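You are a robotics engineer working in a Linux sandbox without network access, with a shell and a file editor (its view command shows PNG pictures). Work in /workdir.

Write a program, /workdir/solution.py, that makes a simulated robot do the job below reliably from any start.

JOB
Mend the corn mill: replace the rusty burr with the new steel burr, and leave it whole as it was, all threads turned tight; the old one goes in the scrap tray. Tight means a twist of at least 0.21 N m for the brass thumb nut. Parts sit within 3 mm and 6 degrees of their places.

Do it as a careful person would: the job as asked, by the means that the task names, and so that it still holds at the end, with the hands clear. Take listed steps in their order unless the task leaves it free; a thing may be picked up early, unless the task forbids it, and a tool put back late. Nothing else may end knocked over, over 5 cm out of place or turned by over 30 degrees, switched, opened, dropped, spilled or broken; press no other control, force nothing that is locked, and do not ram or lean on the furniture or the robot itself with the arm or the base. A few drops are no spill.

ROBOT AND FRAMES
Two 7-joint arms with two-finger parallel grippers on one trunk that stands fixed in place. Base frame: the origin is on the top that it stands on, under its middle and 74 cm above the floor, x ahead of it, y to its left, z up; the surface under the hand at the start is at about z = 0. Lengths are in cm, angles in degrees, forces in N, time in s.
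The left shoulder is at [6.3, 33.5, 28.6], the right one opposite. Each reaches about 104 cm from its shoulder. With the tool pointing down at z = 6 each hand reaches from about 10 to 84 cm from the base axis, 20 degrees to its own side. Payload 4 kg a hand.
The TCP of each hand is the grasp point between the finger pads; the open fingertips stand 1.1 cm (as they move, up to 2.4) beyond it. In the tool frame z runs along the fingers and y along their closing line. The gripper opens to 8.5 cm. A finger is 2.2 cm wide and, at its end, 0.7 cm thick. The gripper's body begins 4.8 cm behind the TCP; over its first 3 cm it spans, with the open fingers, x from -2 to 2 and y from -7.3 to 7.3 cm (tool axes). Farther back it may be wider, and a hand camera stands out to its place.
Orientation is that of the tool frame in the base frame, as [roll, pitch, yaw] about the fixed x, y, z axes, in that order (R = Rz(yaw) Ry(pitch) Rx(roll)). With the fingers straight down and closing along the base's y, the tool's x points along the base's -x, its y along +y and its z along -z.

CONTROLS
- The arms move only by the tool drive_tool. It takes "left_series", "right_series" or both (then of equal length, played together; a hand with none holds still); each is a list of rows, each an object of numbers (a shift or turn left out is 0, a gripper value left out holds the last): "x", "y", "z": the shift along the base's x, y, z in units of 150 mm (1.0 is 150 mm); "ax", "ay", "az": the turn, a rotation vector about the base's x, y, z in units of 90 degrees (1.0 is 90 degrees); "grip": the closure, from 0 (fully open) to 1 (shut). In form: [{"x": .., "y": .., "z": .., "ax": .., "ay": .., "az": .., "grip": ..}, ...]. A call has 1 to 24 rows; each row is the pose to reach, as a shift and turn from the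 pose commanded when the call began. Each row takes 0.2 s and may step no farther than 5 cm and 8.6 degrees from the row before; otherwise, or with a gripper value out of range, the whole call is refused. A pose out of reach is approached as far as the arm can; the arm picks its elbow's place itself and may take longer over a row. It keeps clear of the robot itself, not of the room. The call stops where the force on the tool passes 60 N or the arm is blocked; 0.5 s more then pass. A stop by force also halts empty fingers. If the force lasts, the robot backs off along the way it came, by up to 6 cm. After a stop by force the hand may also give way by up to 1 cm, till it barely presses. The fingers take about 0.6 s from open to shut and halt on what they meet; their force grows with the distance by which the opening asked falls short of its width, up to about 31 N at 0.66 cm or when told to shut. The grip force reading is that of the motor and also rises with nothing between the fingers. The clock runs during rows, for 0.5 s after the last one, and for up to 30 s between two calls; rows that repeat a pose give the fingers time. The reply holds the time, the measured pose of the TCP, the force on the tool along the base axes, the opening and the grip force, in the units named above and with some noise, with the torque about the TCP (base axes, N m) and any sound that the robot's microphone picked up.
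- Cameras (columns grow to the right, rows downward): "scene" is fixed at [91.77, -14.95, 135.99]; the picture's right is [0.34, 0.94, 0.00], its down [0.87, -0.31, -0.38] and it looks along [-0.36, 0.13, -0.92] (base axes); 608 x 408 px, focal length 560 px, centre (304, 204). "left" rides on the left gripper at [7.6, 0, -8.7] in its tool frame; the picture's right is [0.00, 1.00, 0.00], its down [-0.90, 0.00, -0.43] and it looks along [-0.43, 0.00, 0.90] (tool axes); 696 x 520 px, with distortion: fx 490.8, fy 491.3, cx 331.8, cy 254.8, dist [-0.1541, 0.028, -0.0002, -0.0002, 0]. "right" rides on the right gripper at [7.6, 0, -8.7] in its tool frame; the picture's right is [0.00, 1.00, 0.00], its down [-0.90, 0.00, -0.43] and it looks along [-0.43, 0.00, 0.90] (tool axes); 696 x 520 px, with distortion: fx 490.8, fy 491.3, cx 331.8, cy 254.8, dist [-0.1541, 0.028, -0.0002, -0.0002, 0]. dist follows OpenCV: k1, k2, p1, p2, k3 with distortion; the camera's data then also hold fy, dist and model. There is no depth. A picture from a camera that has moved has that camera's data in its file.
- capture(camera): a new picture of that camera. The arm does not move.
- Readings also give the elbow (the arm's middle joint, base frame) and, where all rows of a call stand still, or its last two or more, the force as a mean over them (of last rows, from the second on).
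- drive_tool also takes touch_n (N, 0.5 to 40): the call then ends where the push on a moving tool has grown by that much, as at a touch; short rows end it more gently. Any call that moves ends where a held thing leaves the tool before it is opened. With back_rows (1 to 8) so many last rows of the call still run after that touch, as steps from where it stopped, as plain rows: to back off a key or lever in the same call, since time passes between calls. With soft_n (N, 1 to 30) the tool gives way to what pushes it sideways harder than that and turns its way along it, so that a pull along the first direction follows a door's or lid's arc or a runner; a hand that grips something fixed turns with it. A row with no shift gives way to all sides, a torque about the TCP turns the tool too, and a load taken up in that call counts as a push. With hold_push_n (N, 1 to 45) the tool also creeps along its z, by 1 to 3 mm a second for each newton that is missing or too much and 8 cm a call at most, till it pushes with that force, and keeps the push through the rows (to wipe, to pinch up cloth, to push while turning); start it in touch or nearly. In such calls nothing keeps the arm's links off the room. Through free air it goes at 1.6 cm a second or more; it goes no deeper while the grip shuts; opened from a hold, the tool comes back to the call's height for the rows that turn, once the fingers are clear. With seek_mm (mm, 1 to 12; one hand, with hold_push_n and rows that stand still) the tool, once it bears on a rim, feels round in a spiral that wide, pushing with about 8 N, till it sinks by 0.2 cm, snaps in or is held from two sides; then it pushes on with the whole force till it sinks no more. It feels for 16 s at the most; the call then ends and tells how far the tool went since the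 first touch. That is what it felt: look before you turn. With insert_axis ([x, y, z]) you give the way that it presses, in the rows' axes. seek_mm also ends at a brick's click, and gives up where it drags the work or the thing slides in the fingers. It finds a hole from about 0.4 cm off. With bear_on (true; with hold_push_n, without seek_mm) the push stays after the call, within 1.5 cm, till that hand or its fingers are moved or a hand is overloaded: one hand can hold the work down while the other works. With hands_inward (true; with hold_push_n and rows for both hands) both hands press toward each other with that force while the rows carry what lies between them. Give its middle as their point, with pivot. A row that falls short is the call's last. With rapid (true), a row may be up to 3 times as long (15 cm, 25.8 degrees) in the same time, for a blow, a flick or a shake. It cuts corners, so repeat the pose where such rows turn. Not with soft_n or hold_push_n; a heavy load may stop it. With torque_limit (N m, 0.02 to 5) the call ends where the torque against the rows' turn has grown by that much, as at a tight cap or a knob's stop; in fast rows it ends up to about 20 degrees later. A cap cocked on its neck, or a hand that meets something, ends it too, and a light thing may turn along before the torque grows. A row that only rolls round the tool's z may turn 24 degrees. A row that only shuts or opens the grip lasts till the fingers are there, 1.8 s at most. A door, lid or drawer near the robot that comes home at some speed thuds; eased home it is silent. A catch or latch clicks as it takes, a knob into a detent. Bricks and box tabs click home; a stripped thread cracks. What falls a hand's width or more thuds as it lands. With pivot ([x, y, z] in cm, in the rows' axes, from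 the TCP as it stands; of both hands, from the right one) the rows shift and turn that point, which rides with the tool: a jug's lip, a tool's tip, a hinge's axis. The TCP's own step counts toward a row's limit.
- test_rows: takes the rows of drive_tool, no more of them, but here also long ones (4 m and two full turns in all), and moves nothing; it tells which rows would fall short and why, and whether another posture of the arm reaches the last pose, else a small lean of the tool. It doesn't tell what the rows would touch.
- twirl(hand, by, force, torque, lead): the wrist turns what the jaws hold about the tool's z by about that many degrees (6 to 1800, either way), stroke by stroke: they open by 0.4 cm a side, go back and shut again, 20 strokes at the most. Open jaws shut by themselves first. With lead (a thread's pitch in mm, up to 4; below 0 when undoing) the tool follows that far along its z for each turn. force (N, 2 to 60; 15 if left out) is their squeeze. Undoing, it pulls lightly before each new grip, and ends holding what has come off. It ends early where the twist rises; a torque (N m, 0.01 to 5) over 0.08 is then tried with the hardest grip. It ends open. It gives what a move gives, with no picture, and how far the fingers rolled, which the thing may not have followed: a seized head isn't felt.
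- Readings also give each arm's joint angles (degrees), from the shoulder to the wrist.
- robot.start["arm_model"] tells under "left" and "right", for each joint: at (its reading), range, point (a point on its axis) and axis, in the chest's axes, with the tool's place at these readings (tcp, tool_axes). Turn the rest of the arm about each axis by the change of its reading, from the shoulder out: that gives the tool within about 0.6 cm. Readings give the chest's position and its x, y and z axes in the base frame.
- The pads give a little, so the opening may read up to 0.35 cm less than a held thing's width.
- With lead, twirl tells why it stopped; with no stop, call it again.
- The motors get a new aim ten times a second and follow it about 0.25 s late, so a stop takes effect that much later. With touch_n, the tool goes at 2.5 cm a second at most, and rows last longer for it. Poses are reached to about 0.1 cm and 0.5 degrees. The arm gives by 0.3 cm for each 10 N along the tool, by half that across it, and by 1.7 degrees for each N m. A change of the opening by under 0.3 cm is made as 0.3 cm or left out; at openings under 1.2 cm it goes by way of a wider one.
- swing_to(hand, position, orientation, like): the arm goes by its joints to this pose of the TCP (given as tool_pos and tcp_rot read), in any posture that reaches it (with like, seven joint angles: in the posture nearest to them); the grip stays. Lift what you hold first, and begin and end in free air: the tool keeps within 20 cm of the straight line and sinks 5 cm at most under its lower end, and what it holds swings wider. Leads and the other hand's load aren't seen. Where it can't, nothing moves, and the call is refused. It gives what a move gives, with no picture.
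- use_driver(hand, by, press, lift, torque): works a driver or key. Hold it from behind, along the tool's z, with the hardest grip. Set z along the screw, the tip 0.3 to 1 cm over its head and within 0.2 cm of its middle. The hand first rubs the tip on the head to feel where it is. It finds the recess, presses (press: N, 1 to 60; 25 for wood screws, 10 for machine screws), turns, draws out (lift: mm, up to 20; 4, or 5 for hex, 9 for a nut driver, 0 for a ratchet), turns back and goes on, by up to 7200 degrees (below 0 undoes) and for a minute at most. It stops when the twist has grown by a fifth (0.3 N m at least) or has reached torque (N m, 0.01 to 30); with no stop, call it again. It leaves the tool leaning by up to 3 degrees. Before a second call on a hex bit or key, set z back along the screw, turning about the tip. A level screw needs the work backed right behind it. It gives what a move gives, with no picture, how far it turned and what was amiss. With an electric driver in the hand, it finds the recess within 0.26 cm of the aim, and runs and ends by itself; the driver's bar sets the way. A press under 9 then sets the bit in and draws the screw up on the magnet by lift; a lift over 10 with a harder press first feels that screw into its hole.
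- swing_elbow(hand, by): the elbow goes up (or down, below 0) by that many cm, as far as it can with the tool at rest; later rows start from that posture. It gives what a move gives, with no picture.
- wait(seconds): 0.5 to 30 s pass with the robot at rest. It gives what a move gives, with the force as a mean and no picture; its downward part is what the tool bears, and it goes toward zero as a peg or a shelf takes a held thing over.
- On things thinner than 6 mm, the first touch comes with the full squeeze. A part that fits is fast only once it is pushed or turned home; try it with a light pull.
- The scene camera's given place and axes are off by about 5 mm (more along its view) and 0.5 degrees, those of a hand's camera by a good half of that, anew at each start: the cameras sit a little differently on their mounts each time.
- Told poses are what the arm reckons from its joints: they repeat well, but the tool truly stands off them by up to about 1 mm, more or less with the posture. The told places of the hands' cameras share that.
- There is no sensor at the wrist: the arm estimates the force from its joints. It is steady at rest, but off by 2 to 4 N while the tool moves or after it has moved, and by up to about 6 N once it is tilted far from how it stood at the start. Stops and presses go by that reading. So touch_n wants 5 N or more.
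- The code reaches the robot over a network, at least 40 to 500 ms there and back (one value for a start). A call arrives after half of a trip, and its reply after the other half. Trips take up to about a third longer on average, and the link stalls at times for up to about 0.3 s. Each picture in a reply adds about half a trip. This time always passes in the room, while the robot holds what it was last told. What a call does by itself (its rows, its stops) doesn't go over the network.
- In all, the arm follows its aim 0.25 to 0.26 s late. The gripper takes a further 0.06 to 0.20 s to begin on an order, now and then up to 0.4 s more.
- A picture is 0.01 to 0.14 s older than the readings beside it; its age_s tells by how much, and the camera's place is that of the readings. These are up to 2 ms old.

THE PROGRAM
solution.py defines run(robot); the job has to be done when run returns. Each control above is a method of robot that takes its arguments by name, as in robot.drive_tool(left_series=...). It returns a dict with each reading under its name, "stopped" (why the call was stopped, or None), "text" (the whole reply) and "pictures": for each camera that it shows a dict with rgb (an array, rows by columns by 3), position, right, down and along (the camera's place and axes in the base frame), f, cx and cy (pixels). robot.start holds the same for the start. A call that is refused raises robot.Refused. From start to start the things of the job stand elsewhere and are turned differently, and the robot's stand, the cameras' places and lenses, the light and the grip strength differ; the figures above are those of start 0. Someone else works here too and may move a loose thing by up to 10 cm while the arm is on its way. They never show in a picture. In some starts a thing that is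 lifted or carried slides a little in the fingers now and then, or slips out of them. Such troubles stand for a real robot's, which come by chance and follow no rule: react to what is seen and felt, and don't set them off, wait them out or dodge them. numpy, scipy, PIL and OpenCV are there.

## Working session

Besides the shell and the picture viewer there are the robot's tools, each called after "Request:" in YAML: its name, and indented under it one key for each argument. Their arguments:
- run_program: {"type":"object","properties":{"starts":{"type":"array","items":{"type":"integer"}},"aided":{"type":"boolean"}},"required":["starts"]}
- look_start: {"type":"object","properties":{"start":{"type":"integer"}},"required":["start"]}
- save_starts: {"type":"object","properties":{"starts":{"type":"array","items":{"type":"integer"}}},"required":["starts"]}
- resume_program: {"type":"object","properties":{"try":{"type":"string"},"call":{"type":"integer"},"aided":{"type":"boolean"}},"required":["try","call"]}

Start 0 reads:
t: 0.0
left_tool_pos: [32.24, 19.25, 39.99]
left_tcp_rot: [180.0, -0.1, 180.0]
left_force: [0.8, 0.1, 0.1]
left_moment: [-0.04, 0.15, 0.06]
left_gripper_width: 8.52
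left_grasp_force: 0.0
left_joint angles: [28.9, -2.4, 1.5, 91.8, 0.0, 90.7, 152.6]
left_elbow: [4.72, 34.3, 70.59]
right_tool_pos: [36.08, -10.57, 43.62]
right_tcp_rot: [180.0, 0.0, -180.0]
right_force: [0.0, 0.0, 0.0]
right_moment: [-0.01, 0.01, 0.01]
right_gripper_width: 8.52
right_grasp_force: 0.0
right_joint angles: [32.6, 8.9, -4.8, 73.0, 0.8, 98.1, 142.7]
right_elbow: [11.68, -30.0, 70.22]
chest position: [0.01, -0.0, 28.59]
chest axes: [[1.0, 0.0, 0.0], [0.0, 1.0, 0.0], [0.0, 0.0, 1.0]]
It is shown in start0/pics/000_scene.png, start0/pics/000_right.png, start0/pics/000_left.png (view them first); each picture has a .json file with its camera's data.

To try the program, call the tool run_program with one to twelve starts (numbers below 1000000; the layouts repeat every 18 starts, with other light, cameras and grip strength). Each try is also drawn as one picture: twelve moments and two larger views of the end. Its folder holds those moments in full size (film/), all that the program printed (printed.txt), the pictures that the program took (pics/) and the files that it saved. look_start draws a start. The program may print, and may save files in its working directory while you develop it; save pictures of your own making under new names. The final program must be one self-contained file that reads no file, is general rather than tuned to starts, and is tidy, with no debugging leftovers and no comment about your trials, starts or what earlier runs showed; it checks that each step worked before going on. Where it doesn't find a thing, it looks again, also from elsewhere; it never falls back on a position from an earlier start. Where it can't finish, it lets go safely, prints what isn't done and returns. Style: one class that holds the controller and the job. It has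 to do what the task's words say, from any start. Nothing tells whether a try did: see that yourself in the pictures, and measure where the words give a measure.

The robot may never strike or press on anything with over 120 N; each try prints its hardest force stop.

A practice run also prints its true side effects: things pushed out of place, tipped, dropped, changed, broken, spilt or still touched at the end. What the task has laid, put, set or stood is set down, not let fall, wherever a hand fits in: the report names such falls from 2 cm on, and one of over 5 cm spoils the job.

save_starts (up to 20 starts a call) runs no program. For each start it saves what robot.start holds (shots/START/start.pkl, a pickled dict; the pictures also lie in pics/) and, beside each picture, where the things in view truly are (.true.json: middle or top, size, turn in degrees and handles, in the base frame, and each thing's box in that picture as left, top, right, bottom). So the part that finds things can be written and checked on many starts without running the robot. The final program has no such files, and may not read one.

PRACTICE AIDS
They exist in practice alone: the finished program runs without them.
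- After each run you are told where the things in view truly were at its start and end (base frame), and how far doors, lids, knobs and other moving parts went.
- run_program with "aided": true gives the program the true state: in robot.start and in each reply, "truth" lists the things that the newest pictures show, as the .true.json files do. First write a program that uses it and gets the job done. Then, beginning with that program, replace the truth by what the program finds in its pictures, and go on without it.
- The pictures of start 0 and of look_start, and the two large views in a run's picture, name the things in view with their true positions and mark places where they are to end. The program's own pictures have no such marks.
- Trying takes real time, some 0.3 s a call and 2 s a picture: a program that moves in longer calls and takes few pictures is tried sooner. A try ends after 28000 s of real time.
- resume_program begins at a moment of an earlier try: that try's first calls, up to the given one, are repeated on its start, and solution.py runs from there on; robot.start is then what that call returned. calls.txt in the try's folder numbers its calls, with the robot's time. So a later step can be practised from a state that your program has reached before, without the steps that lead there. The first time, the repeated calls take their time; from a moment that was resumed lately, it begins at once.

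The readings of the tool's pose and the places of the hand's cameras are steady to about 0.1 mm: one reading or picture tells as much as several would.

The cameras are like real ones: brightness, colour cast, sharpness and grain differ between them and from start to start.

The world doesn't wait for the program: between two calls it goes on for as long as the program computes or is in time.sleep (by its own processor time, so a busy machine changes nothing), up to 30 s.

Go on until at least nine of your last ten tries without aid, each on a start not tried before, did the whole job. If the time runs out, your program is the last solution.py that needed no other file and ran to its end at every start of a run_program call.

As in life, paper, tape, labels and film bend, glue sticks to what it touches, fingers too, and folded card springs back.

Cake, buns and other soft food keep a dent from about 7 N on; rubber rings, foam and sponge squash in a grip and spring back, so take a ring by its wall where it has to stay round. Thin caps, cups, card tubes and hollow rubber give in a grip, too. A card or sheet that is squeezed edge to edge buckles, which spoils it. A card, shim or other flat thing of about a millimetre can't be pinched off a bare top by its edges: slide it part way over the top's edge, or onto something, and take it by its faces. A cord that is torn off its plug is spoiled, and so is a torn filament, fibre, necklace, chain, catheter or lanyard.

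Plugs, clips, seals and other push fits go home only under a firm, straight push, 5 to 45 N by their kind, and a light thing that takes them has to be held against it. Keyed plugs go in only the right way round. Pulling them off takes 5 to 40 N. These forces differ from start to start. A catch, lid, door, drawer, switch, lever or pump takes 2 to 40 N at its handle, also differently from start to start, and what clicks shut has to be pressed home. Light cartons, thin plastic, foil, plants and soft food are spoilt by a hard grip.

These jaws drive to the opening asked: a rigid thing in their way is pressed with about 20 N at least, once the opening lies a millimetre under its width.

```bash
cd /workdir; ls -laR . | head -50; cat start0/pics/*.json; nproc; free -g; python3 -c "import sys, numpy, scipy, cv2, PIL; print(sys.version, numpy.__version__, scipy.__version__, cv2.__version__, PIL.__version__)"
```

```text
.:
total 16
drwxr-xr-x  4 agent agent 4096 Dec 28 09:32 .
drwxr-xr-x 22 root  root  4096 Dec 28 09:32 ..
drwxr-xr-x  2 agent agent 4096 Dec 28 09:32 pics
drwxr-xr-x  3 agent agent 4096 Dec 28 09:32 start0

./pics:
total 8
drwxr-xr-x 2 agent agent 4096 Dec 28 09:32 .
drwxr-xr-x 4 agent agent 4096 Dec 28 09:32 ..

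./start0:
total 12
drwxr-xr-x 3 agent agent 4096 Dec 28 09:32 .
drwxr-xr-x 4 agent agent 4096 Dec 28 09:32 ..
drwxr-xr-x 2 agent agent 4096 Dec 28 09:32 pics

./start0/pics:
total 1512
drwxr-xr-x 2 agent agent   4096 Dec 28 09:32 .
drwxr-xr-x 3 agent agent   4096 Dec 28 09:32 ..
-rw-r--r-- 1 agent agent    267 Jan  1  1970 000_left.json
-rw-r--r-- 1 agent agent 560254 Jan  1  1970 000_left.png
-rw-r--r-- 1 agent agent    269 Jan  1  1970 000_right.json
-rw-r--r-- 1 agent agent 521568 Jan  1  1970 000_right.png
-rw-r--r-- 1 agent agent    195 Jan  1  1970 000_scene.json
-rw-r--r-- 1 agent agent 438893 Jan  1  1970 000_scene.png
{"position": [24.75, 19.29, 48.62], "right": [-0.0002, 1.0, -0.0], "down": [0.903, 0.0001, 0.4297], "along": [0.4297, 0.0001, -0.903], "f": 490.8, "cx": 331.8, "cy": 254.8, "fy": 491.3, "dist": [-0.1541, 0.028, -0.0002, -0.0002, 0], "model": "radial", "age_s": 0.027}{"position": [28.44, -10.58, 52.33], "right": [-0.0006, 1.0, -0.0003], "down": [0.902, 0.0007, 0.4317], "along": [0.4317, -0.0, -0.902], "f": 490.8, "cx": 331.8, "cy": 254.8, "fy": 491.3, "dist": [-0.1541, 0.028, -0.0002, -0.0002, 0], "model": "radial", "age_s": 0.033}{"position": [91.77, -14.95, 135.99], "right": [0.3386, 0.9409, 0.0], "down": [0.8694, -0.3129, -0.3823], "along": [-0.3597, 0.1295, -0.924], "f": 560.5, "cx": 304.0, "cy": 204.0, "age_s": 0.109}2
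               total        used        free      shared  buff/cache   available
Mem:               3           0           3           0           0           3
Swap:              0           0           0
3.13.15 (main, Aug  5 2026, 12:25:43) [GCC 15.3.0] 2.3.5 1.16.1 4.12.0 12.3.0
```

View /workdir/start0/pics/000_scene.png

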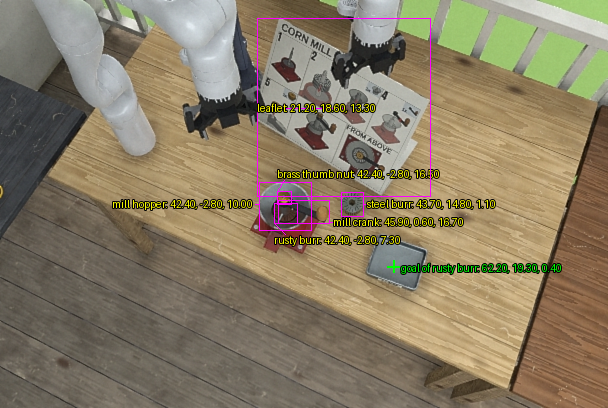

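View /workdir/start0/pics/000_right.png

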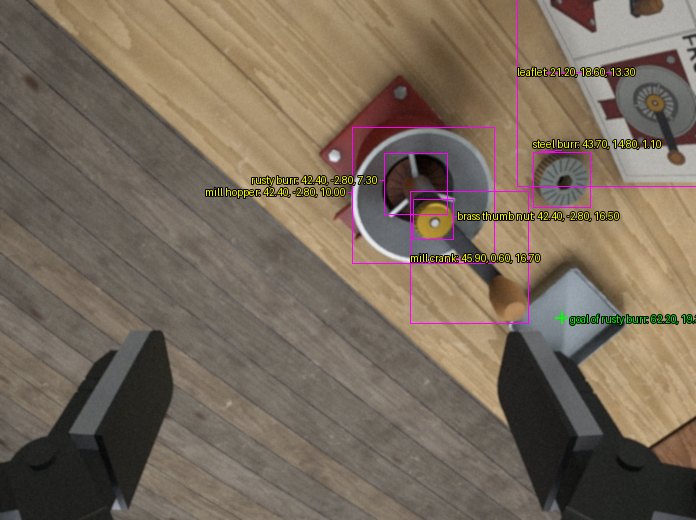

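View /workdir/start0/pics/000_left.png

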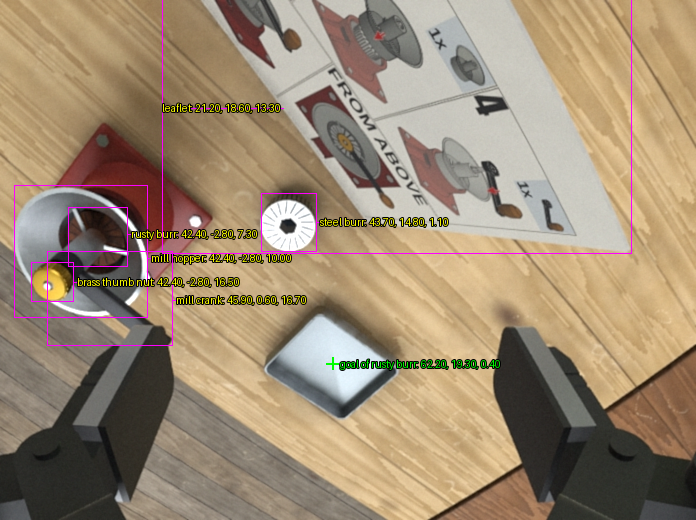

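Request:
save_starts:
  starts: [0,1,2,3,4,5,6,7,8,9,10,11,12,13,14,15,16,17]

```text
shots/0: start.pkl, pics/000_scene.true.json, pics/000_right.true.json, pics/000_left.true.json
shots/1: start.pkl, pics/000_scene.true.json, pics/000_right.true.json, pics/000_left.true.json
shots/2: start.pkl, pics/000_scene.true.json, pics/000_right.true.json, pics/000_left.true.json
shots/3: start.pkl, pics/000_scene.true.json, pics/000_right.true.json, pics/000_left.true.json
shots/4: start.pkl, pics/000_scene.true.json, pics/000_right.true.json, pics/000_left.true.json
shots/5: start.pkl, pics/000_scene.true.json, pics/000_right.true.json, pics/000_left.true.json
shots/6: start.pkl, pics/000_scene.true.json, pics/000_right.true.json, pics/000_left.true.json
shots/7: start.pkl, pics/000_scene.true.json, pics/000_right.true.json, pics/000_left.true.json
shots/8: start.pkl, pics/000_scene.true.json, pics/000_right.true.json, pics/000_left.true.json
shots/9: start.pkl, pics/000_scene.true.json, pics/000_right.true.json, pics/000_left.true.json
shots/10: start.pkl, pics/000_scene.true.json, pics/000_right.true.json, pics/000_left.true.json
shots/11: start.pkl, pics/000_scene.true.json, pics/000_right.true.json, pics/000_left.true.json
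shots/12: start.pkl, pics/000_scene.true.json, pics/000_right.true.json, pics/000_left.true.json
shots/13: start.pkl, pics/000_scene.true.json, pics/000_right.true.json, pics/000_left.true.json
shots/14: start.pkl, pics/000_scene.true.json, pics/000_right.true.json, pics/000_left.true.json
shots/15: start.pkl, pics/000_scene.true.json, pics/000_right.true.json, pics/000_left.true.json
shots/16: start.pkl, pics/000_scene.true.json, pics/000_right.true.json, pics/000_left.true.json
shots/17: start.pkl, pics/000_scene.true.json, pics/000_right.true.json, pics/000_left.true.json
```

```bash
cd /workdir; ls -R shots/0; cat shots/0/pics/000_scene.true.json; echo; cat shots/0/pics/000_left.true.json; echo; python3 -c "
import pickle
d=pickle.load(open('shots/0/start.pkl','rb'))
for k,v in d.items():
    if k=='pictures':
        for c,p in v.items():
            print(c,{kk:(vv if kk!='rgb' else vv.shape) for kk,vv in p.items()})
    else: print(k,repr(v))
"
```

```text
shots/0:
pics
start.pkl

shots/0/pics:
000_left.json
000_left.png
000_left.true.json
000_right.json
000_right.png
000_right.true.json
000_scene.json
000_scene.png
000_scene.true.json
{"time_s": 0.0, "things": [{"name": "steel burr", "centre": [43.7, 14.8, 1.1], "size": [5.5, 5.6, 2.2], "yaw": 132.0, "tilt": 0, "foot_top_z": [0.0, 2.2], "box": [341, 192, 363, 216]}, {"name": "mill hopper", "centre": [42.4, -2.8, 10.0], "size": [12.4, 12.4, 7.6], "yaw": 45.0, "tilt": 0, "foot_top_z": [6.2, 13.9], "box": [259, 182, 311, 230]}, {"name": "mill crank", "centre": [45.9, 0.6, 16.7], "size": [12.6, 2.8, 5.4], "yaw": 45.0, "tilt": 0, "foot_top_z": [14.0, 19.4], "box": [278, 200, 329, 223]}, {"name": "brass thumb nut", "centre": [42.4, -2.8, 16.5], "size": [3.1, 3.1, 1.8], "yaw": 45.0, "tilt": 0, "foot_top_z": [15.6, 17.4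], "box": [277, 191, 291, 204]}, {"name": "rusty burr", "centre": [42.4, -2.8, 7.3], "size": [5.5, 5.6, 2.2], "yaw": 45.0, "tilt": 0, "foot_top_z": [6.2, 8.4], "box": [274, 203, 297, 223]}, {"name": "scrap", "top": [62.2, 19.3, 0.4], "size": [12.4, 10.4], "yaw": 50.0}, {"name": "leaflet", "centre": [21.2, 18.6, 13.3], "size": [42.0, 19.3, 26.5], "yaw": 36.0, "tilt": 0, "foot_top_z": [0.0, 26.5], "box": [257, 18, 430, 196]}]}
{"time_s": 0.0, "things": [{"name": "steel burr", "centre": [43.7, 14.8, 1.1], "size": [5.5, 5.6, 2.2], "yaw": 132.0, "tilt": 0, "foot_top_z": [0.0, 2.2], "box": [261, 193, 316, 251]}, {"name": "mill hopper", "centre": [42.4, -2.8, 10.0], "size": [12.4, 12.4, 7.6], "yaw": 45.0, "tilt": 0, "foot_top_z": [6.2, 13.9], "box": [14, 185, 147, 317]}, {"name": "mill crank", "centre": [45.9, 0.6, 16.7], "size": [12.6, 2.8, 5.4], "yaw": 45.0, "tilt": 0, "foot_top_z": [14.0, 19.4], "box": [47, 251, 172, 345]}, {"name": "brass thumb nut", "centre": [42.4, -2.8, 16.5], "size": [3.1, 3.1, 1.8], "yaw": 45.0, "tilt": 0, "foot_top_z": [15.6, 17.4], "box": [31, 262, 73, 301]}, {"name": "rusty burr", "centre": [42.4, -2.8, 7.3], "size": [5.5, 5.6, 2.2], "yaw": 45.0, "tilt": 0, "foot_top_z": [6.2, 8.4], "box": [68, 207, 127, 266]}, {"name": "scrap", "top": [62.2, 19.3, 0.4], "size": [12.4, 10.4], "yaw": 50.0}, {"name": "leaflet", "centre": [21.2, 18.6, 13.3], "size": [42.0, 19.3, 26.5], "yaw": 36.0, "tilt": 0, "foot_top_z": [0.0, 26.5], "box": [162, -38, 631, 253]}]}
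stopped None
text 't: 0.0\nleft_tool_pos: [32.24, 19.25, 39.99]\nleft_tcp_rot: [180.0, -0.1, 180.0]\nleft_force: [0.8, 0.1, 0.1]\nleft_moment: [-0.04, 0.15, 0.06]\nleft_gripper_width: 8.52\nleft_grasp_force: 0.0\nleft_joint angles: [28.9, -2.4, 1.5, 91.8, 0.0, 90.7, 152.6]\nleft_elbow: [4.72, 34.3, 70.59]\nright_tool_pos: [36.08, -10.57, 43.62]\nright_tcp_rot: [180.0, 0.0, -180.0]\nright_force: [0.0, 0.0, 0.0]\nright_moment: [-0.01, 0.01, 0.01]\nright_gripper_width: 8.52\nright_grasp_force: 0.0\nright_joint angles: [32.6, 8.9, -4.8, 73.0, 0.8, 98.1, 142.7]\nright_elbow: [11.68, -30.0, 70.22]\nchest position: [0.01, -0.0, 28.59]\nchest axes: [[1.0, 0.0, 0.0], [0.0, 1.0, 0.0], [0.0, 0.0, 1.0]]'
t 0.0
left_tool_pos [32.24, 19.25, 39.99]
left_tcp_rot [180.0, -0.1, 180.0]
left_force [0.8, 0.1, 0.1]
left_moment [-0.04, 0.15, 0.06]
left_gripper_width 8.52
left_grasp_force 0.0
left_joint angles [28.9, -2.4, 1.5, 91.8, 0.0, 90.7, 152.6]
left_elbow [4.72, 34.3, 70.59]
right_tool_pos [36.08, -10.57, 43.62]
right_tcp_rot [180.0, 0.0, -180.0]
right_force [0.0, 0.0, 0.0]
right_moment [-0.01, 0.01, 0.01]
right_gripper_width 8.52
right_grasp_force 0.0
right_joint angles [32.6, 8.9, -4.8, 73.0, 0.8, 98.1, 142.7]
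right_elbow [11.68, -30.0, 70.22]
chest position [0.01, -0.0, 28.59]
chest axes [[1.0, 0.0, 0.0], [0.0, 1.0, 0.0], [0.0, 0.0, 1.0]]
scene {'position': array([ 91.77, -14.95, 135.99]), 'right': array([0.3386, 0.9409, 0.    ]), 'down': array([ 0.8694, -0.3129, -0.3823]), 'along': array([-0.3597,  0.1295, -0.924 ]), 'f': 560.5, 'cx': 304.0, 'cy': 204.0, 'age_s': 0.109, 'rgb': (408, 608, 3)}
right {'position': array([ 28.44, -10.58,  52.33]), 'right': array([-6.e-04,  1.e+00, -3.e-04]), 'down': array([9.020e-01, 7.000e-04, 4.317e-01]), 'along': array([ 0.4317, -0.    , -0.902 ]), 'f': 490.8, 'cx': 331.8, 'cy': 254.8, 'fy': 491.3, 'dist': array([-0.1541,  0.028 , -0.0002, -0.0002,  0.    ]), 'model': 'radial', 'age_s': 0.033, 'rgb': (520, 696, 3)}
left {'position': array([24.75, 19.29, 48.62]), 'right': array([-2.e-04,  1.e+00, -0.e+00]), 'down': array([9.030e-01, 1.000e-04, 4.297e-01]), 'along': array([ 4.297e-01,  1.000e-04, -9.030e-01]), 'f': 490.8, 'cx': 331.8, 'cy': 254.8, 'fy': 491.3, 'dist': array([-0.1541,  0.028 , -0.0002, -0.0002,  0.    ]), 'model': 'radial', 'age_s': 0.027, 'rgb': (520, 696, 3)}
arm_model {'left': {'at': [28.92, -2.4, 1.51, 91.81, 0.01, 90.71, 152.58], 'range': [[-175.0, 175.0], [-126.0, 126.0], [-175.0, 175.0], [2.0, 145.0], [-175.0, 175.0], [-117.0, 117.0], [-175.0, 175.0]], 'point': [[6.0, 33.0, -12.83], [6.26, 33.47, 0.0], [5.8, 34.46, 21.02], [4.73, 34.32, 42.04], [22.94, 24.15, 42.26], [32.33, 19.26, 42.37], [32.29, 19.25, 25.62]], 'axis': [[0.0, 0.0, -1.0], [0.4836, 0.8753, 0.0], [-0.0367, 0.0203, 0.9991], [0.4604, 0.8877, -0.0011], [0.8877, -0.4603, 0.0103], [0.4604, 0.8877, -0.001], [-0.0024, 0.0001, -1.0]], 'slides': [False, False, False, False, False, False, False], 'tcp': [32.25, 19.25, 11.42], 'tool_axes': [[-1.0, -0.0002, 0.0024], [-0.0002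, 1.0, 0.0001], [-0.0024, 0.0001, -1.0]]}, 'right': {'at': [32.62, 8.91, -4.85, 73.03, 0.77, 98.12, 142.74], 'range': [[-175.0, 175.0], [-126.0, 126.0], [-175.0, 175.0], [2.0, 145.0], [-175.0, 175.0], [-117.0, 117.0], [-175.0, 175.0]], 'point': [[6.0, -33.0, -12.83], [6.29, -33.45, 0.0], [9.38, -32.23, 20.79], [11.74, -29.97, 41.58], [27.77, -16.96, 44.52], [36.1, -10.59, 46.01], [36.08, -10.58, 29.27]], 'axis': [[0.0, 0.0, 1.0], [-0.539, 0.8423, 0.0], [-0.1305, -0.0835, -0.9879], [-0.6074, 0.7943, 0.0131], [-0.7876, -0.6, -0.1407], [-0.606, 0.7955, -0.0002], [0.0002, 0.0004, 1.0]], 'slides': [False, False, False, False, False, False, False], 'tcp': [36.08, -10.59, 15.06], 'tool_axes': [[-1.0, -0.0007, 0.0002], [-0.0007, 1.0, -0.0004], [-0.0002, -0.0004, -1.0]]}}
```

```bash
cd /workdir; mkdir -p view; python3 -c "
import pickle, numpy as np, cv2
ims=[]
for s in range(18):
    d=pickle.load(open(f'shots/{s}/start.pkl','rb'))
    im=np.array(d['pictures']['scene']['rgb']).copy()
    im=cv2.resize(im,(608,408))
    cv2.putText(im,str(s),(5,25),0,1,(255,0,0),2)
    ims.append(im)
for k in range(2):
    g=np.vstack([np.hstack(ims[k*9+r*3:k*9+r*3+3]) for r in range(3)])
    cv2.imwrite(f'view/scenes{k}.png',g[:,:,::-1])
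"
```

```text
(no output)
```

View /workdir/view/scenes0.png

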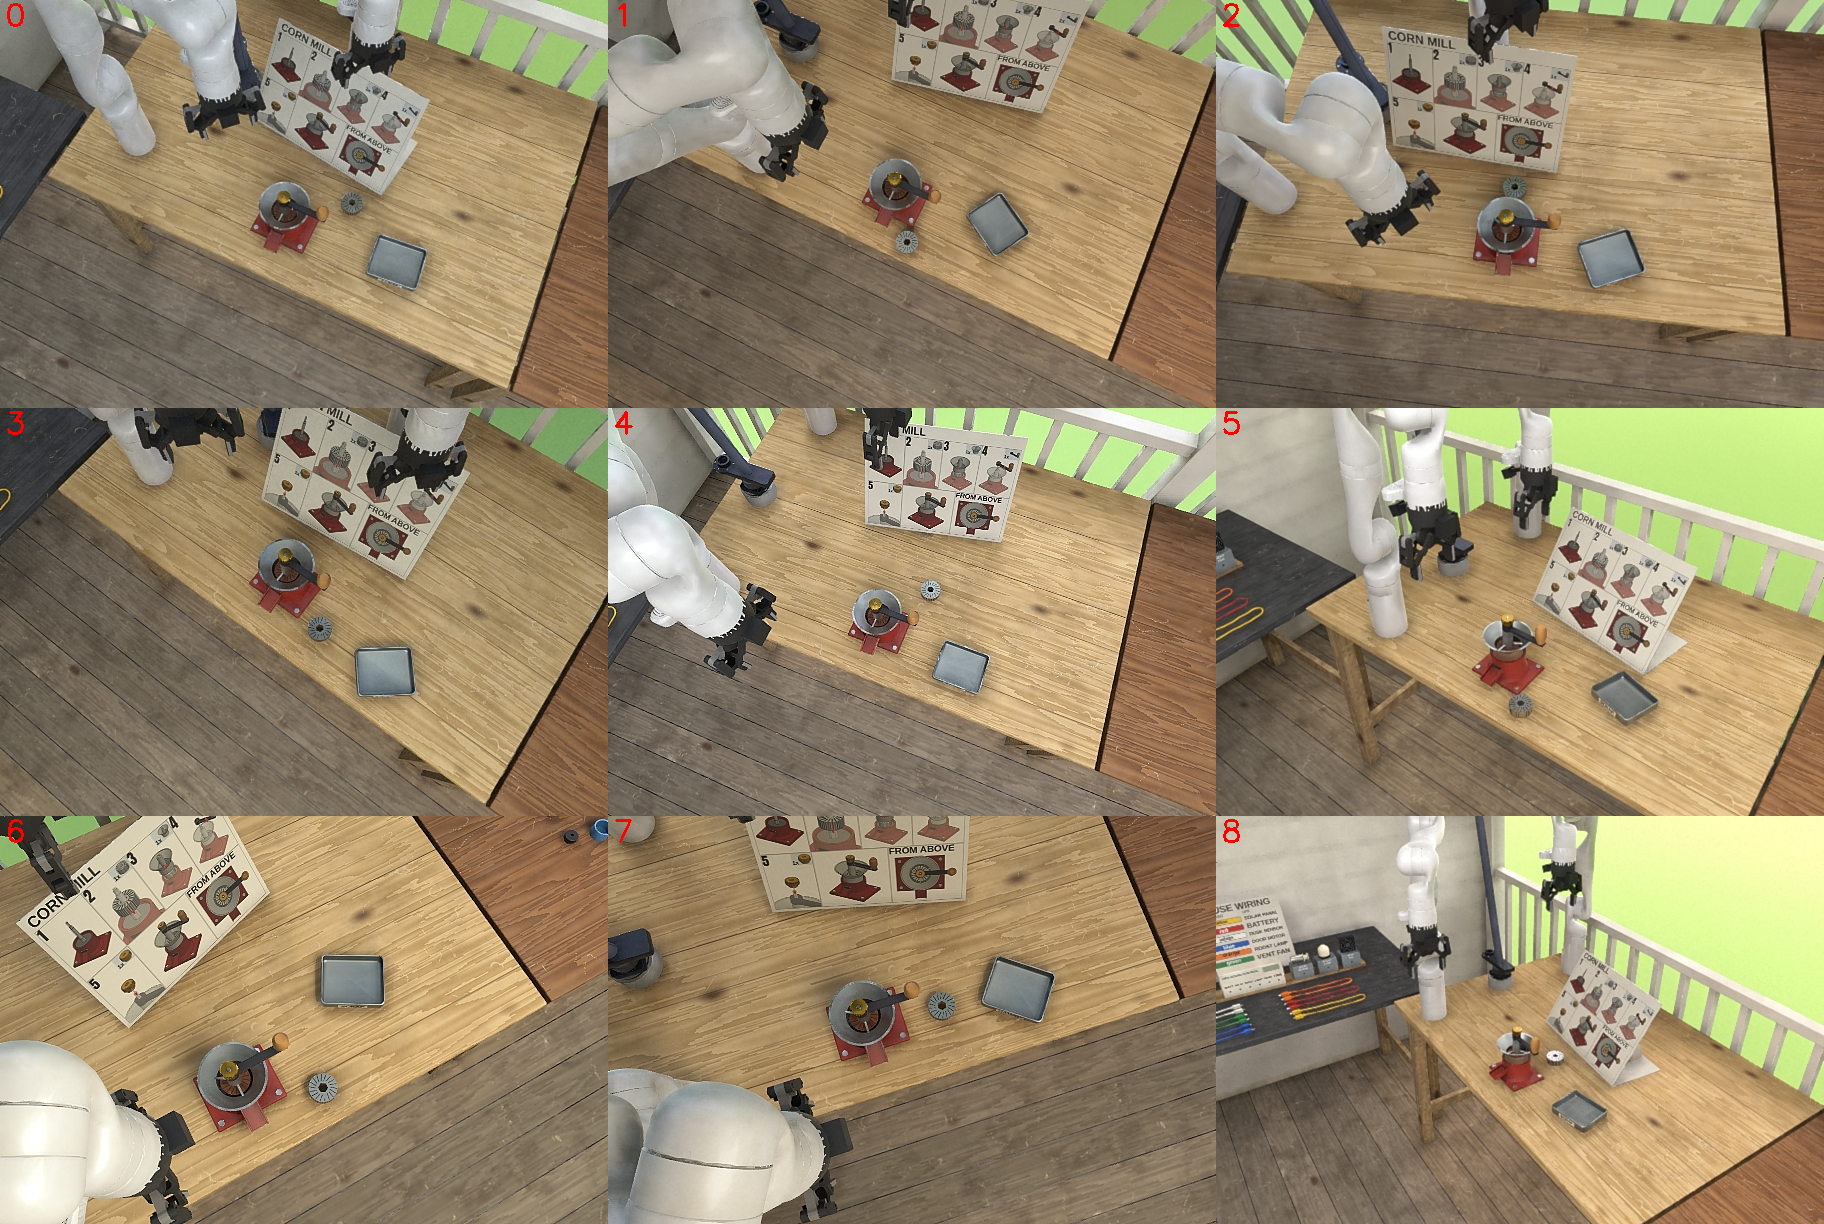

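View /workdir/view/scenes1.png

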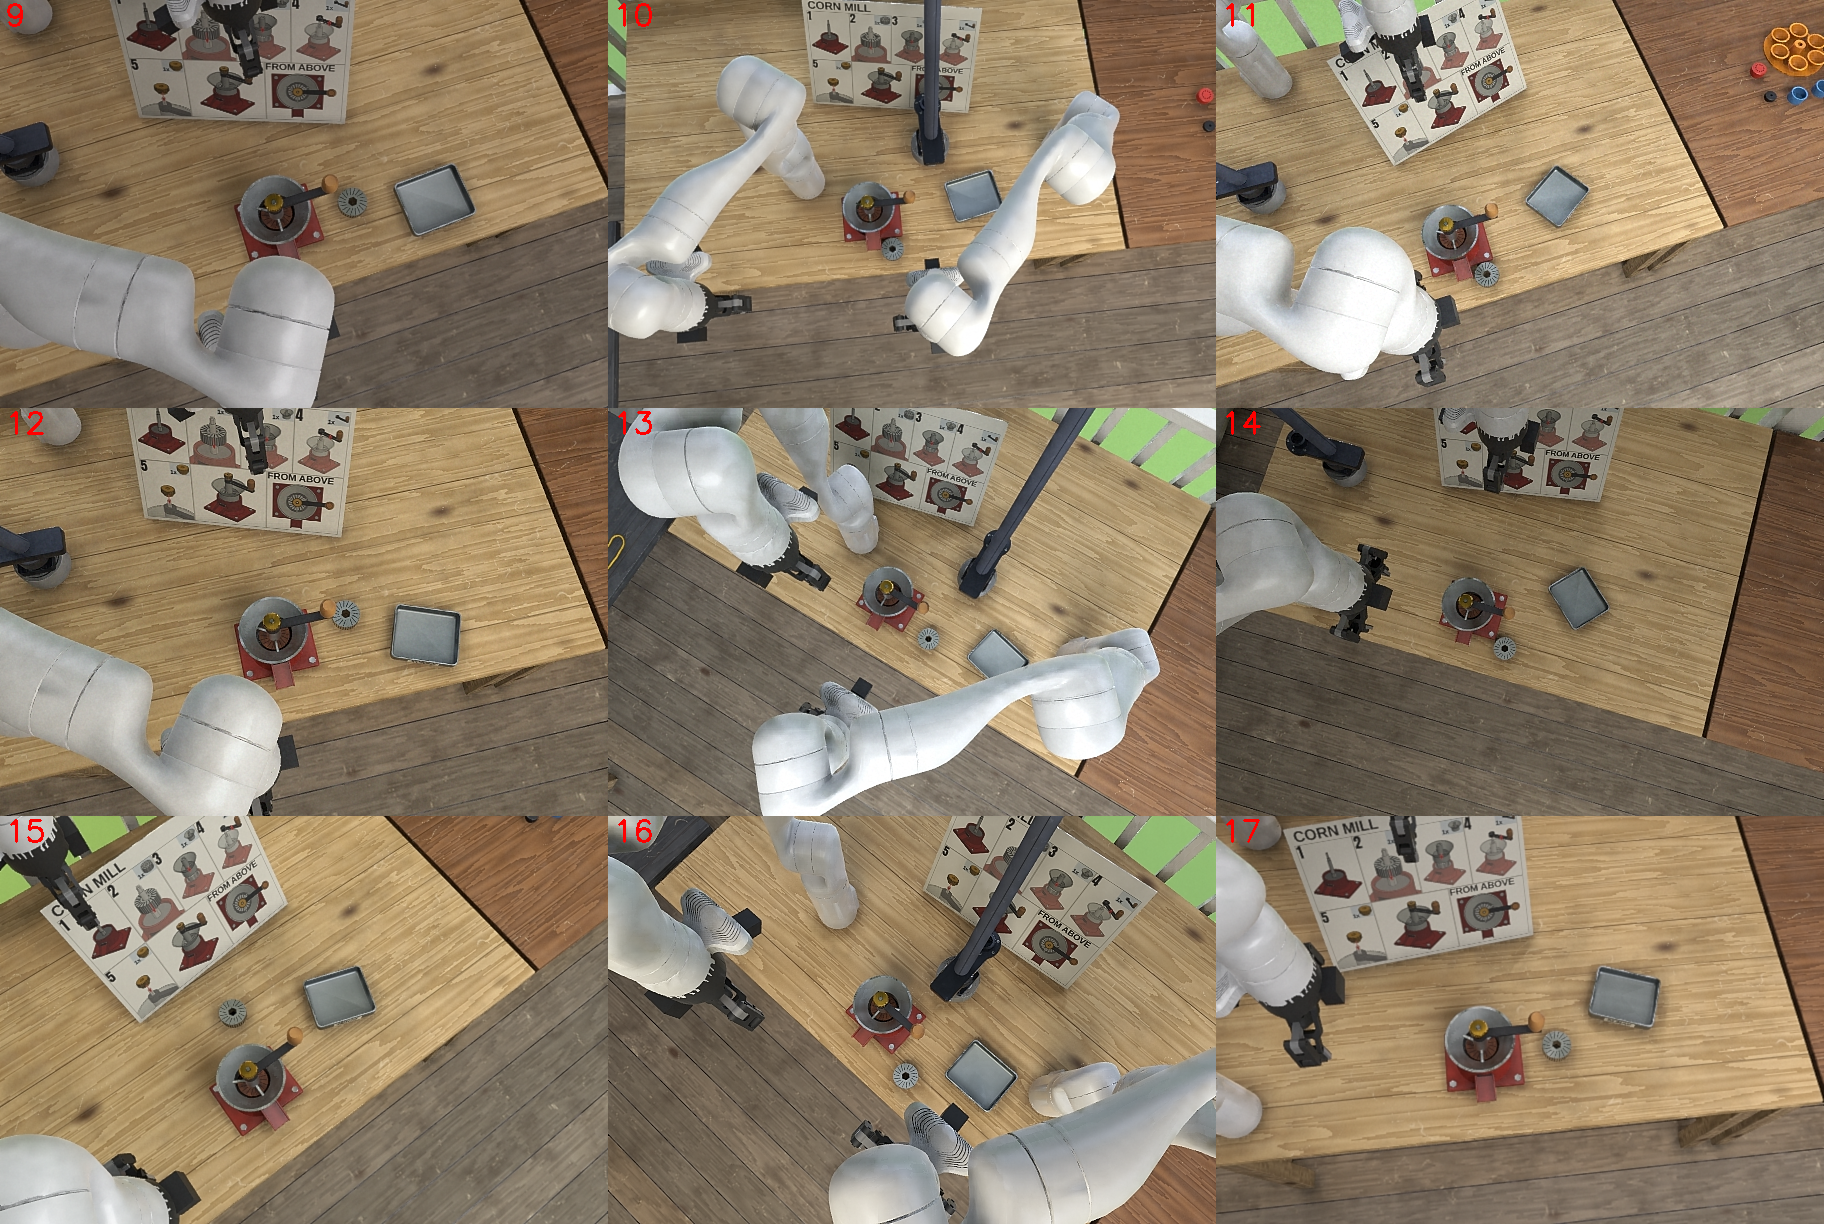

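```bash
cd /workdir; python3 -c "
import json,pickle
for s in range(18):
    d=pickle.load(open(f'shots/{s}/start.pkl','rb'))
    print('==',s,d['left_tool_pos'],d['right_tool_pos'],d['chest position'],d['pictures']['scene']['position'])
    T={}
    for c in ['left','right','scene']:
        for t in json.load(open(f'shots/{s}/pics/000_{c}.true.json'))['things']: T[t['name']]=t
    for n,t in sorted(T.items()):
        print('   ',n,t.get('centre',t.get('top')),t['size'],t.get('yaw'),t.get('foot_top_z',''))
"
```

```text
== 0 [32.24, 19.25, 39.99] [36.08, -10.57, 43.62] [0.01, -0.0, 28.59] [ 91.77 -14.95 135.99]
    brass thumb nut [42.4, -2.8, 16.5] [3.1, 3.1, 1.8] 45.0 [15.6, 17.4]
    leaflet [21.2, 18.6, 13.3] [42.0, 19.3, 26.5] 36.0 [0.0, 26.5]
    mill crank [45.9, 0.6, 16.7] [12.6, 2.8, 5.4] 45.0 [14.0, 19.4]
    mill hopper [42.4, -2.8, 10.0] [12.4, 12.4, 7.6] 45.0 [6.2, 13.9]
    rusty burr [42.4, -2.8, 7.3] [5.5, 5.6, 2.2] 45.0 [6.2, 8.4]
    scrap [62.2, 19.3, 0.4] [12.4, 10.4] 50.0 
    steel burr [43.7, 14.8, 1.1] [5.5, 5.6, 2.2] 132.0 [0.0, 2.2]
== 1 [37.35, -4.46, 46.63] [31.37, -33.62, 42.56] [-0.01, -0.01, 28.58] [ 56.61 -46.31 107.47]
    brass thumb nut [43.0, -27.0, 16.5] [3.1, 3.1, 1.8] 0.0 [15.6, 17.4]
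    leaflet [46.1, 15.1, 13.3] [42.0, 19.3, 26.5] 12.0 [0.0, 26.5]
    mill crank [47.9, -27.0, 16.7] [12.6, 2.8, 5.4] 0.0 [14.0, 19.4]
    mill hopper [43.0, -27.0, 10.0] [12.4, 12.4, 7.6] 0.0 [6.2, 13.9]
    rusty burr [43.0, -27.0, 7.3] [5.5, 5.6, 2.2] 0.0 [6.2, 8.4]
    scrap [69.5, -23.3, 0.4] [12.4, 10.4] -31.0 
    steel burr [50.7, -37.2, 1.1] [5.5, 5.6, 2.2] 46.0 [0.0, 2.2]
== 2 [32.32, 19.22, 41.8] [44.27, -12.47, 33.58] [0.01, 0.0, 28.56] [ 74.46 -12.44 105.9 ]
    brass thumb nut [49.5, 4.3, 16.5] [3.1, 3.1, 1.8] 45.0 [15.6, 17.4]
    leaflet [21.5, 17.8, 13.3] [42.0, 19.3, 26.5] 41.0 [0.0, 26.5]
    mill crank [53.0, 7.7, 16.7] [12.6, 2.8, 5.4] 45.0 [14.0, 19.4]
    mill hopper [49.5, 4.3, 10.0] [12.4, 12.4, 7.6] 45.0 [6.2, 13.9]
    rusty burr [49.5, 4.3, 7.3] [5.5, 5.6, 2.2] 45.0 [6.2, 8.4]
    scrap [68.2, 19.9, 0.4] [12.4, 10.4] 69.0 
    steel burr [40.7, 13.4, 1.1] [5.5, 5.6, 2.2] -77.0 [0.0, 2.2]
== 3 [41.99, 18.72, 36.92] [34.86, -14.11, 43.77] [0.0, 0.01, 28.58] [ 80.14  -5.33 103.6 ]
    brass thumb nut [42.4, -2.8, 16.5] [3.1, 3.1, 1.8] 45.0 [15.6, 17.4]
    leaflet [25.2, 15.7, 13.3] [42.0, 19.3, 26.5] 50.0 [0.0, 26.5]
    mill crank [45.9, 0.6, 16.7] [12.6, 2.8, 5.4] 45.0 [14.0, 19.4]
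    mill hopper [42.4, -2.8, 10.0] [12.4, 12.4, 7.6] 45.0 [6.2, 13.9]
    rusty burr [42.4, -2.8, 7.3] [5.5, 5.6, 2.2] 45.0 [6.2, 8.4]
    scrap [67.4, 15.9, 0.4] [12.4, 10.4] 83.0 
    scrap tray [67.4, 15.9, 1.3] [13.0, 11.0, 2.5] 83.0 [0.0, 2.5]
    steel burr [55.3, 2.9, 1.1] [5.5, 5.6, 2.2] -92.0 [0.0, 2.2]
== 4 [45.98, -0.11, 37.75] [41.48, -47.09, 37.78] [0.01, -0.01, 28.59] [ 72.65 -53.46 100.58]
    brass thumb nut [53.0, -27.0, 16.5] [3.1, 3.1, 1.8] 0.0 [15.6, 17.4]
    leaflet [54.1, 15.4, 13.3] [42.0, 19.3, 26.5] 12.0 [0.0, 26.5]
    mill crank [57.9, -27.0, 16.7] [12.6, 2.8, 5.4] 0.0 [14.0, 19.4]
    mill hopper [53.0, -27.0, 10.0] [12.4, 12.4, 7.6] 0.0 [6.2, 13.9]
    rusty burr [53.0, -27.0, 7.3] [5.5, 5.6, 2.2] 0.0 [6.2, 8.4]
    scrap [77.7, -30.2, 0.4] [12.4, 10.4] 0.0 
    steel burr [62.4, -12.4, 1.1] [5.5, 5.6, 2.2] -3.0 [0.0, 2.2]
== 5 [36.85, -7.44, 33.61] [38.5, -44.61, 40.22] [-0.02, -0.02, 28.57] [ 107.55 -108.96  101.41]
    brass thumb nut [43.0, -27.0, 16.5] [3.1, 3.1, 1.8] 0.0 [15.6, 17.4]
    leaflet [53.5, 5.4, 13.3] [42.0, 19.3, 26.5] -12.0 [0.0, 26.5]
    mill crank [47.9, -27.0, 16.7] [12.6, 2.8, 5.4] 0.0 [14.0, 19.4]
    mill hopper [43.0, -27.0, 10.0] [12.4, 12.4, 7.6] 0.0 [6.2, 13.9]
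    rusty burr [43.0, -27.0, 7.3] [5.5, 5.6, 2.2] 0.0 [6.2, 8.4]
    scrap [72.1, -18.8, 0.4] [12.4, 10.4] -19.0 
    steel burr [53.5, -35.9, 1.1] [5.5, 5.6, 2.2] -42.0 [0.0, 2.2]
== 6 [45.9, 2.61, 42.92] [42.3, -39.13, 42.89] [-0.01, -0.01, 28.59] [ 55.13 -49.42 105.16]
    brass thumb nut [53.0, -27.0, 16.5] [3.1, 3.1, 1.8] 0.0 [15.6, 17.4]
    leaflet [55.3, 10.6, 13.3] [42.0, 19.3, 26.5] 19.0 [0.0, 26.5]
    mill crank [57.9, -27.0, 16.7] [12.6, 2.8, 5.4] 0.0 [14.0, 19.4]
    mill hopper [53.0, -27.0, 10.0] [12.4, 12.4, 7.6] 0.0 [6.2, 13.9]
    rusty burr [53.0, -27.0, 7.3] [5.5, 5.6, 2.2] 0.0 [6.2, 8.4]
    scrap [83.4, -18.6, 0.4] [12.4, 10.4] -30.0 
    steel burr [67.1, -35.2, 1.1] [5.5, 5.6, 2.2] -121.0 [0.0, 2.2]
== 7 [37.62, -0.26, 45.48] [34.86, -47.51, 45.14] [0.01, 0.02, 28.58] [ 47.18 -47.93 105.93]
    brass thumb nut [43.0, -27.0, 16.5] [3.1, 3.1, 1.8] 0.0 [15.6, 17.4]
    leaflet [53.1, 7.0, 13.3] [42.0, 19.3, 26.5] -14.0 [0.0, 26.5]
    mill crank [47.9, -27.0, 16.7] [12.6, 2.8, 5.4] 0.0 [14.0, 19.4]
    mill hopper [43.0, -27.0, 10.0] [12.4, 12.4, 7.6] 0.0 [6.2, 13.9]
    rusty burr [43.0, -27.0, 7.3] [5.5, 5.6, 2.2] 0.0 [6.2, 8.4]
    scrap [74.9, -29.9, 0.4] [12.4, 10.4] -37.0 
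    steel burr [58.7, -28.4, 1.1] [5.5, 5.6, 2.2] -14.0 [0.0, 2.2]
== 8 [37.63, -0.2, 46.57] [39.37, -48.78, 37.76] [-0.01, 0.01, 28.58] [ 171.54 -106.74  112.72]
    brass thumb nut [53.0, -27.0, 16.5] [3.1, 3.1, 1.8] 0.0 [15.6, 17.4]
    leaflet [55.1, 6.2, 13.3] [42.0, 19.3, 26.5] -6.0 [0.0, 26.5]
    mill crank [57.9, -27.0, 16.7] [12.6, 2.8, 5.4] 0.0 [14.0, 19.4]
    mill hopper [53.0, -27.0, 10.0] [12.4, 12.4, 7.6] 0.0 [6.2, 13.9]
    rusty burr [53.0, -27.0, 7.3] [5.5, 5.6, 2.2] 0.0 [6.2, 8.4]
    scrap [79.0, -22.0, 0.4] [12.4, 10.4] 10.0 
    steel burr [54.2, -12.4, 1.1] [5.5, 5.6, 2.2] -76.0 [0.0, 2.2]
== 9 [45.25, -8.35, 36.35] [39.37, -48.81, 38.34] [-0.01, -0.0, 28.57] [ 41.52 -49.81 107.85]
    brass thumb nut [43.0, -27.0, 16.5] [3.1, 3.1, 1.8] 0.0 [15.6, 17.4]
    leaflet [45.5, 4.6, 13.3] [42.0, 19.3, 26.5] -20.0 [0.0, 26.5]
    mill crank [47.9, -27.0, 16.7] [12.6, 2.8, 5.4] 0.0 [14.0, 19.4]
    mill hopper [43.0, -27.0, 10.0] [12.4, 12.4, 7.6] 0.0 [6.2, 13.9]
    rusty burr [43.0, -27.0, 7.3] [5.5, 5.6, 2.2] 0.0 [6.2, 8.4]
    scrap [73.1, -32.3, 0.4] [12.4, 10.4] 3.0 
    steel burr [57.8, -27.8, 1.1] [5.5, 5.6, 2.2] 33.0 [0.0, 2.2]
== 10 [45.65, -5.47, 40.96] [40.09, -42.86, 45.34] [-0.01, 0.01, 28.59] [ 48.54 -10.35 142.55]
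    brass thumb nut [17.0, -17.0, 16.5] [3.1, 3.1, 1.8] 90.0 [15.6, 17.4]
    mill crank [17.0, -12.1, 16.7] [12.6, 2.8, 5.4] 90.0 [14.0, 19.4]
    mill hopper [17.0, -17.0, 10.0] [12.4, 12.4, 7.6] 90.0 [6.2, 13.9]
    rusty burr [17.0, -17.0, 7.3] [5.5, 5.6, 2.2] 90.0 [6.2, 8.4]
    scrap [14.6, 9.8, 0.4] [12.4, 10.4] -79.0 
    steel burr [26.2, -12.5, 1.1] [5.5, 5.6, 2.2] -32.0 [0.0, 2.2]
== 11 [45.74, -4.4, 36.19] [38.64, -49.4, 38.95] [-0.01, 0.01, 28.59] [ 49.96 -57.54 103.26]
    brass thumb nut [43.0, -27.0, 16.5] [3.1, 3.1, 1.8] 0.0 [15.6, 17.4]
    leaflet [49.8, 13.7, 13.3] [42.0, 19.3, 26.5] 18.0 [0.0, 26.5]
    mill crank [47.9, -27.0, 16.7] [12.6, 2.8, 5.4] 0.0 [14.0, 19.4]
    mill hopper [43.0, -27.0, 10.0] [12.4, 12.4, 7.6] 0.0 [6.2, 13.9]
    rusty burr [43.0, -27.0, 7.3] [5.5, 5.6, 2.2] 0.0 [6.2, 8.4]
    scrap [70.1, -22.5, 0.4] [12.4, 10.4] 34.0 
    steel burr [48.0, -36.3, 1.1] [5.5, 5.6, 2.2] 92.0 [0.0, 2.2]
== 12 [45.55, -6.53, 39.51] [37.17, -50.51, 37.56] [0.01, 0.01, 28.57] [ 43.15 -53.82 107.95]
    brass thumb nut [43.0, -27.0, 16.5] [3.1, 3.1, 1.8] 0.0 [15.6, 17.4]
    leaflet [44.3, 8.6, 13.3] [42.0, 19.3, 26.5] -19.0 [0.0, 26.5]
    mill crank [47.9, -27.0, 16.7] [12.6, 2.8, 5.4] 0.0 [14.0, 19.4]
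    mill hopper [43.0, -27.0, 10.0] [12.4, 12.4, 7.6] 0.0 [6.2, 13.9]
    rusty burr [43.0, -27.0, 7.3] [5.5, 5.6, 2.2] 0.0 [6.2, 8.4]
    scrap [72.1, -31.9, 0.4] [12.4, 10.4] -21.0 
    steel burr [57.8, -24.2, 1.1] [5.5, 5.6, 2.2] 36.0 [0.0, 2.2]
== 13 [45.44, -7.07, 36.57] [26.56, -26.62, 46.19] [0.0, 0.01, 28.57] [ 31.56  -1.01 110.87]
    brass thumb nut [17.0, -17.0, 16.5] [3.1, 3.1, 1.8] 90.0 [15.6, 17.4]
    mill crank [17.0, -12.1, 16.7] [12.6, 2.8, 5.4] 90.0 [14.0, 19.4]
    mill hopper [17.0, -17.0, 10.0] [12.4, 12.4, 7.6] 90.0 [6.2, 13.9]
    rusty burr [17.0, -17.0, 7.3] [5.5, 5.6, 2.2] 90.0 [6.2, 8.4]
    scrap [16.3, 15.7, 0.4] [12.4, 10.4] 77.0 
    steel burr [21.0, -2.7, 1.1] [5.5, 5.6, 2.2] 166.0 [0.0, 2.2]
== 14 [45.85, -3.94, 38.64] [31.99, -33.04, 39.78] [-0.01, 0.0, 28.56] [ 56.79 -36.18 109.17]
    brass thumb nut [43.0, -27.0, 16.5] [3.1, 3.1, 1.8] 0.0 [15.6, 17.4]
    leaflet [44.4, 15.5, 13.3] [42.0, 19.3, 26.5] 10.0 [0.0, 26.5]
    mill crank [47.9, -27.0, 16.7] [12.6, 2.8, 5.4] 0.0 [14.0, 19.4]
    mill hopper [43.0, -27.0, 10.0] [12.4, 12.4, 7.6] 0.0 [6.2, 13.9]
    rusty burr [43.0, -27.0, 7.3] [5.5, 5.6, 2.2] 0.0 [6.2, 8.4]
    scrap [68.0, -16.9, 0.4] [12.4, 10.4] 137.0 
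    steel burr [53.5, -34.3, 1.1] [5.5, 5.6, 2.2] -46.0 [0.0, 2.2]
== 15 [45.93, 1.87, 39.84] [34.64, -41.85, 41.84] [0.01, -0.0, 28.58] [ 47.31 -49.35 102.48]
    brass thumb nut [53.0, -27.0, 16.5] [3.1, 3.1, 1.8] 0.0 [15.6, 17.4]
    leaflet [61.4, 10.9, 13.3] [42.0, 19.3, 26.5] 7.0 [0.0, 26.5]
    mill crank [57.9, -27.0, 16.7] [12.6, 2.8, 5.4] 0.0 [14.0, 19.4]
    mill hopper [53.0, -27.0, 10.0] [12.4, 12.4, 7.6] 0.0 [6.2, 13.9]
    rusty burr [53.0, -27.0, 7.3] [5.5, 5.6, 2.2] 0.0 [6.2, 8.4]
    scrap [78.3, -21.5, 0.4] [12.4, 10.4] -19.0 
    steel burr [58.4, -11.1, 1.1] [5.5, 5.6, 2.2] 154.0 [0.0, 2.2]
== 16 [34.25, 15.79, 44.8] [33.48, -17.14, 45.09] [0.0, 0.02, 28.59] [ 27.28  11.7  107.78]
    brass thumb nut [17.0, -7.0, 16.5] [3.1, 3.1, 1.8] 90.0 [15.6, 17.4]
    mill crank [17.0, -2.1, 16.7] [12.6, 2.8, 5.4] 90.0 [14.0, 19.4]
    mill hopper [17.0, -7.0, 10.0] [12.4, 12.4, 7.6] 90.0 [6.2, 13.9]
    rusty burr [17.0, -7.0, 7.3] [5.5, 5.6, 2.2] 90.0 [6.2, 8.4]
    scrap [13.1, 18.6, 0.4] [12.4, 10.4] 91.0 
    steel burr [24.5, 6.1, 1.1] [5.5, 5.6, 2.2] 136.0 [0.0, 2.2]
== 17 [45.92, -2.36, 37.31] [33.39, -31.62, 36.37] [-0.01, -0.0, 28.57] [ 55.61 -61.33 104.13]
    brass thumb nut [53.0, -27.0, 16.5] [3.1, 3.1, 1.8] 0.0 [15.6, 17.4]
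    leaflet [43.8, 6.7, 13.3] [42.0, 19.3, 26.5] 7.0 [0.0, 26.5]
    mill crank [57.9, -27.0, 16.7] [12.6, 2.8, 5.4] 0.0 [14.0, 19.4]
    mill hopper [53.0, -27.0, 10.0] [12.4, 12.4, 7.6] 0.0 [6.2, 13.9]
    rusty burr [53.0, -27.0, 7.3] [5.5, 5.6, 2.2] 0.0 [6.2, 8.4]
    scrap [82.4, -17.3, 0.4] [12.4, 10.4] -20.0 
    steel burr [67.4, -26.2, 1.1] [5.5, 5.6, 2.2] -135.0 [0.0, 2.2]
```

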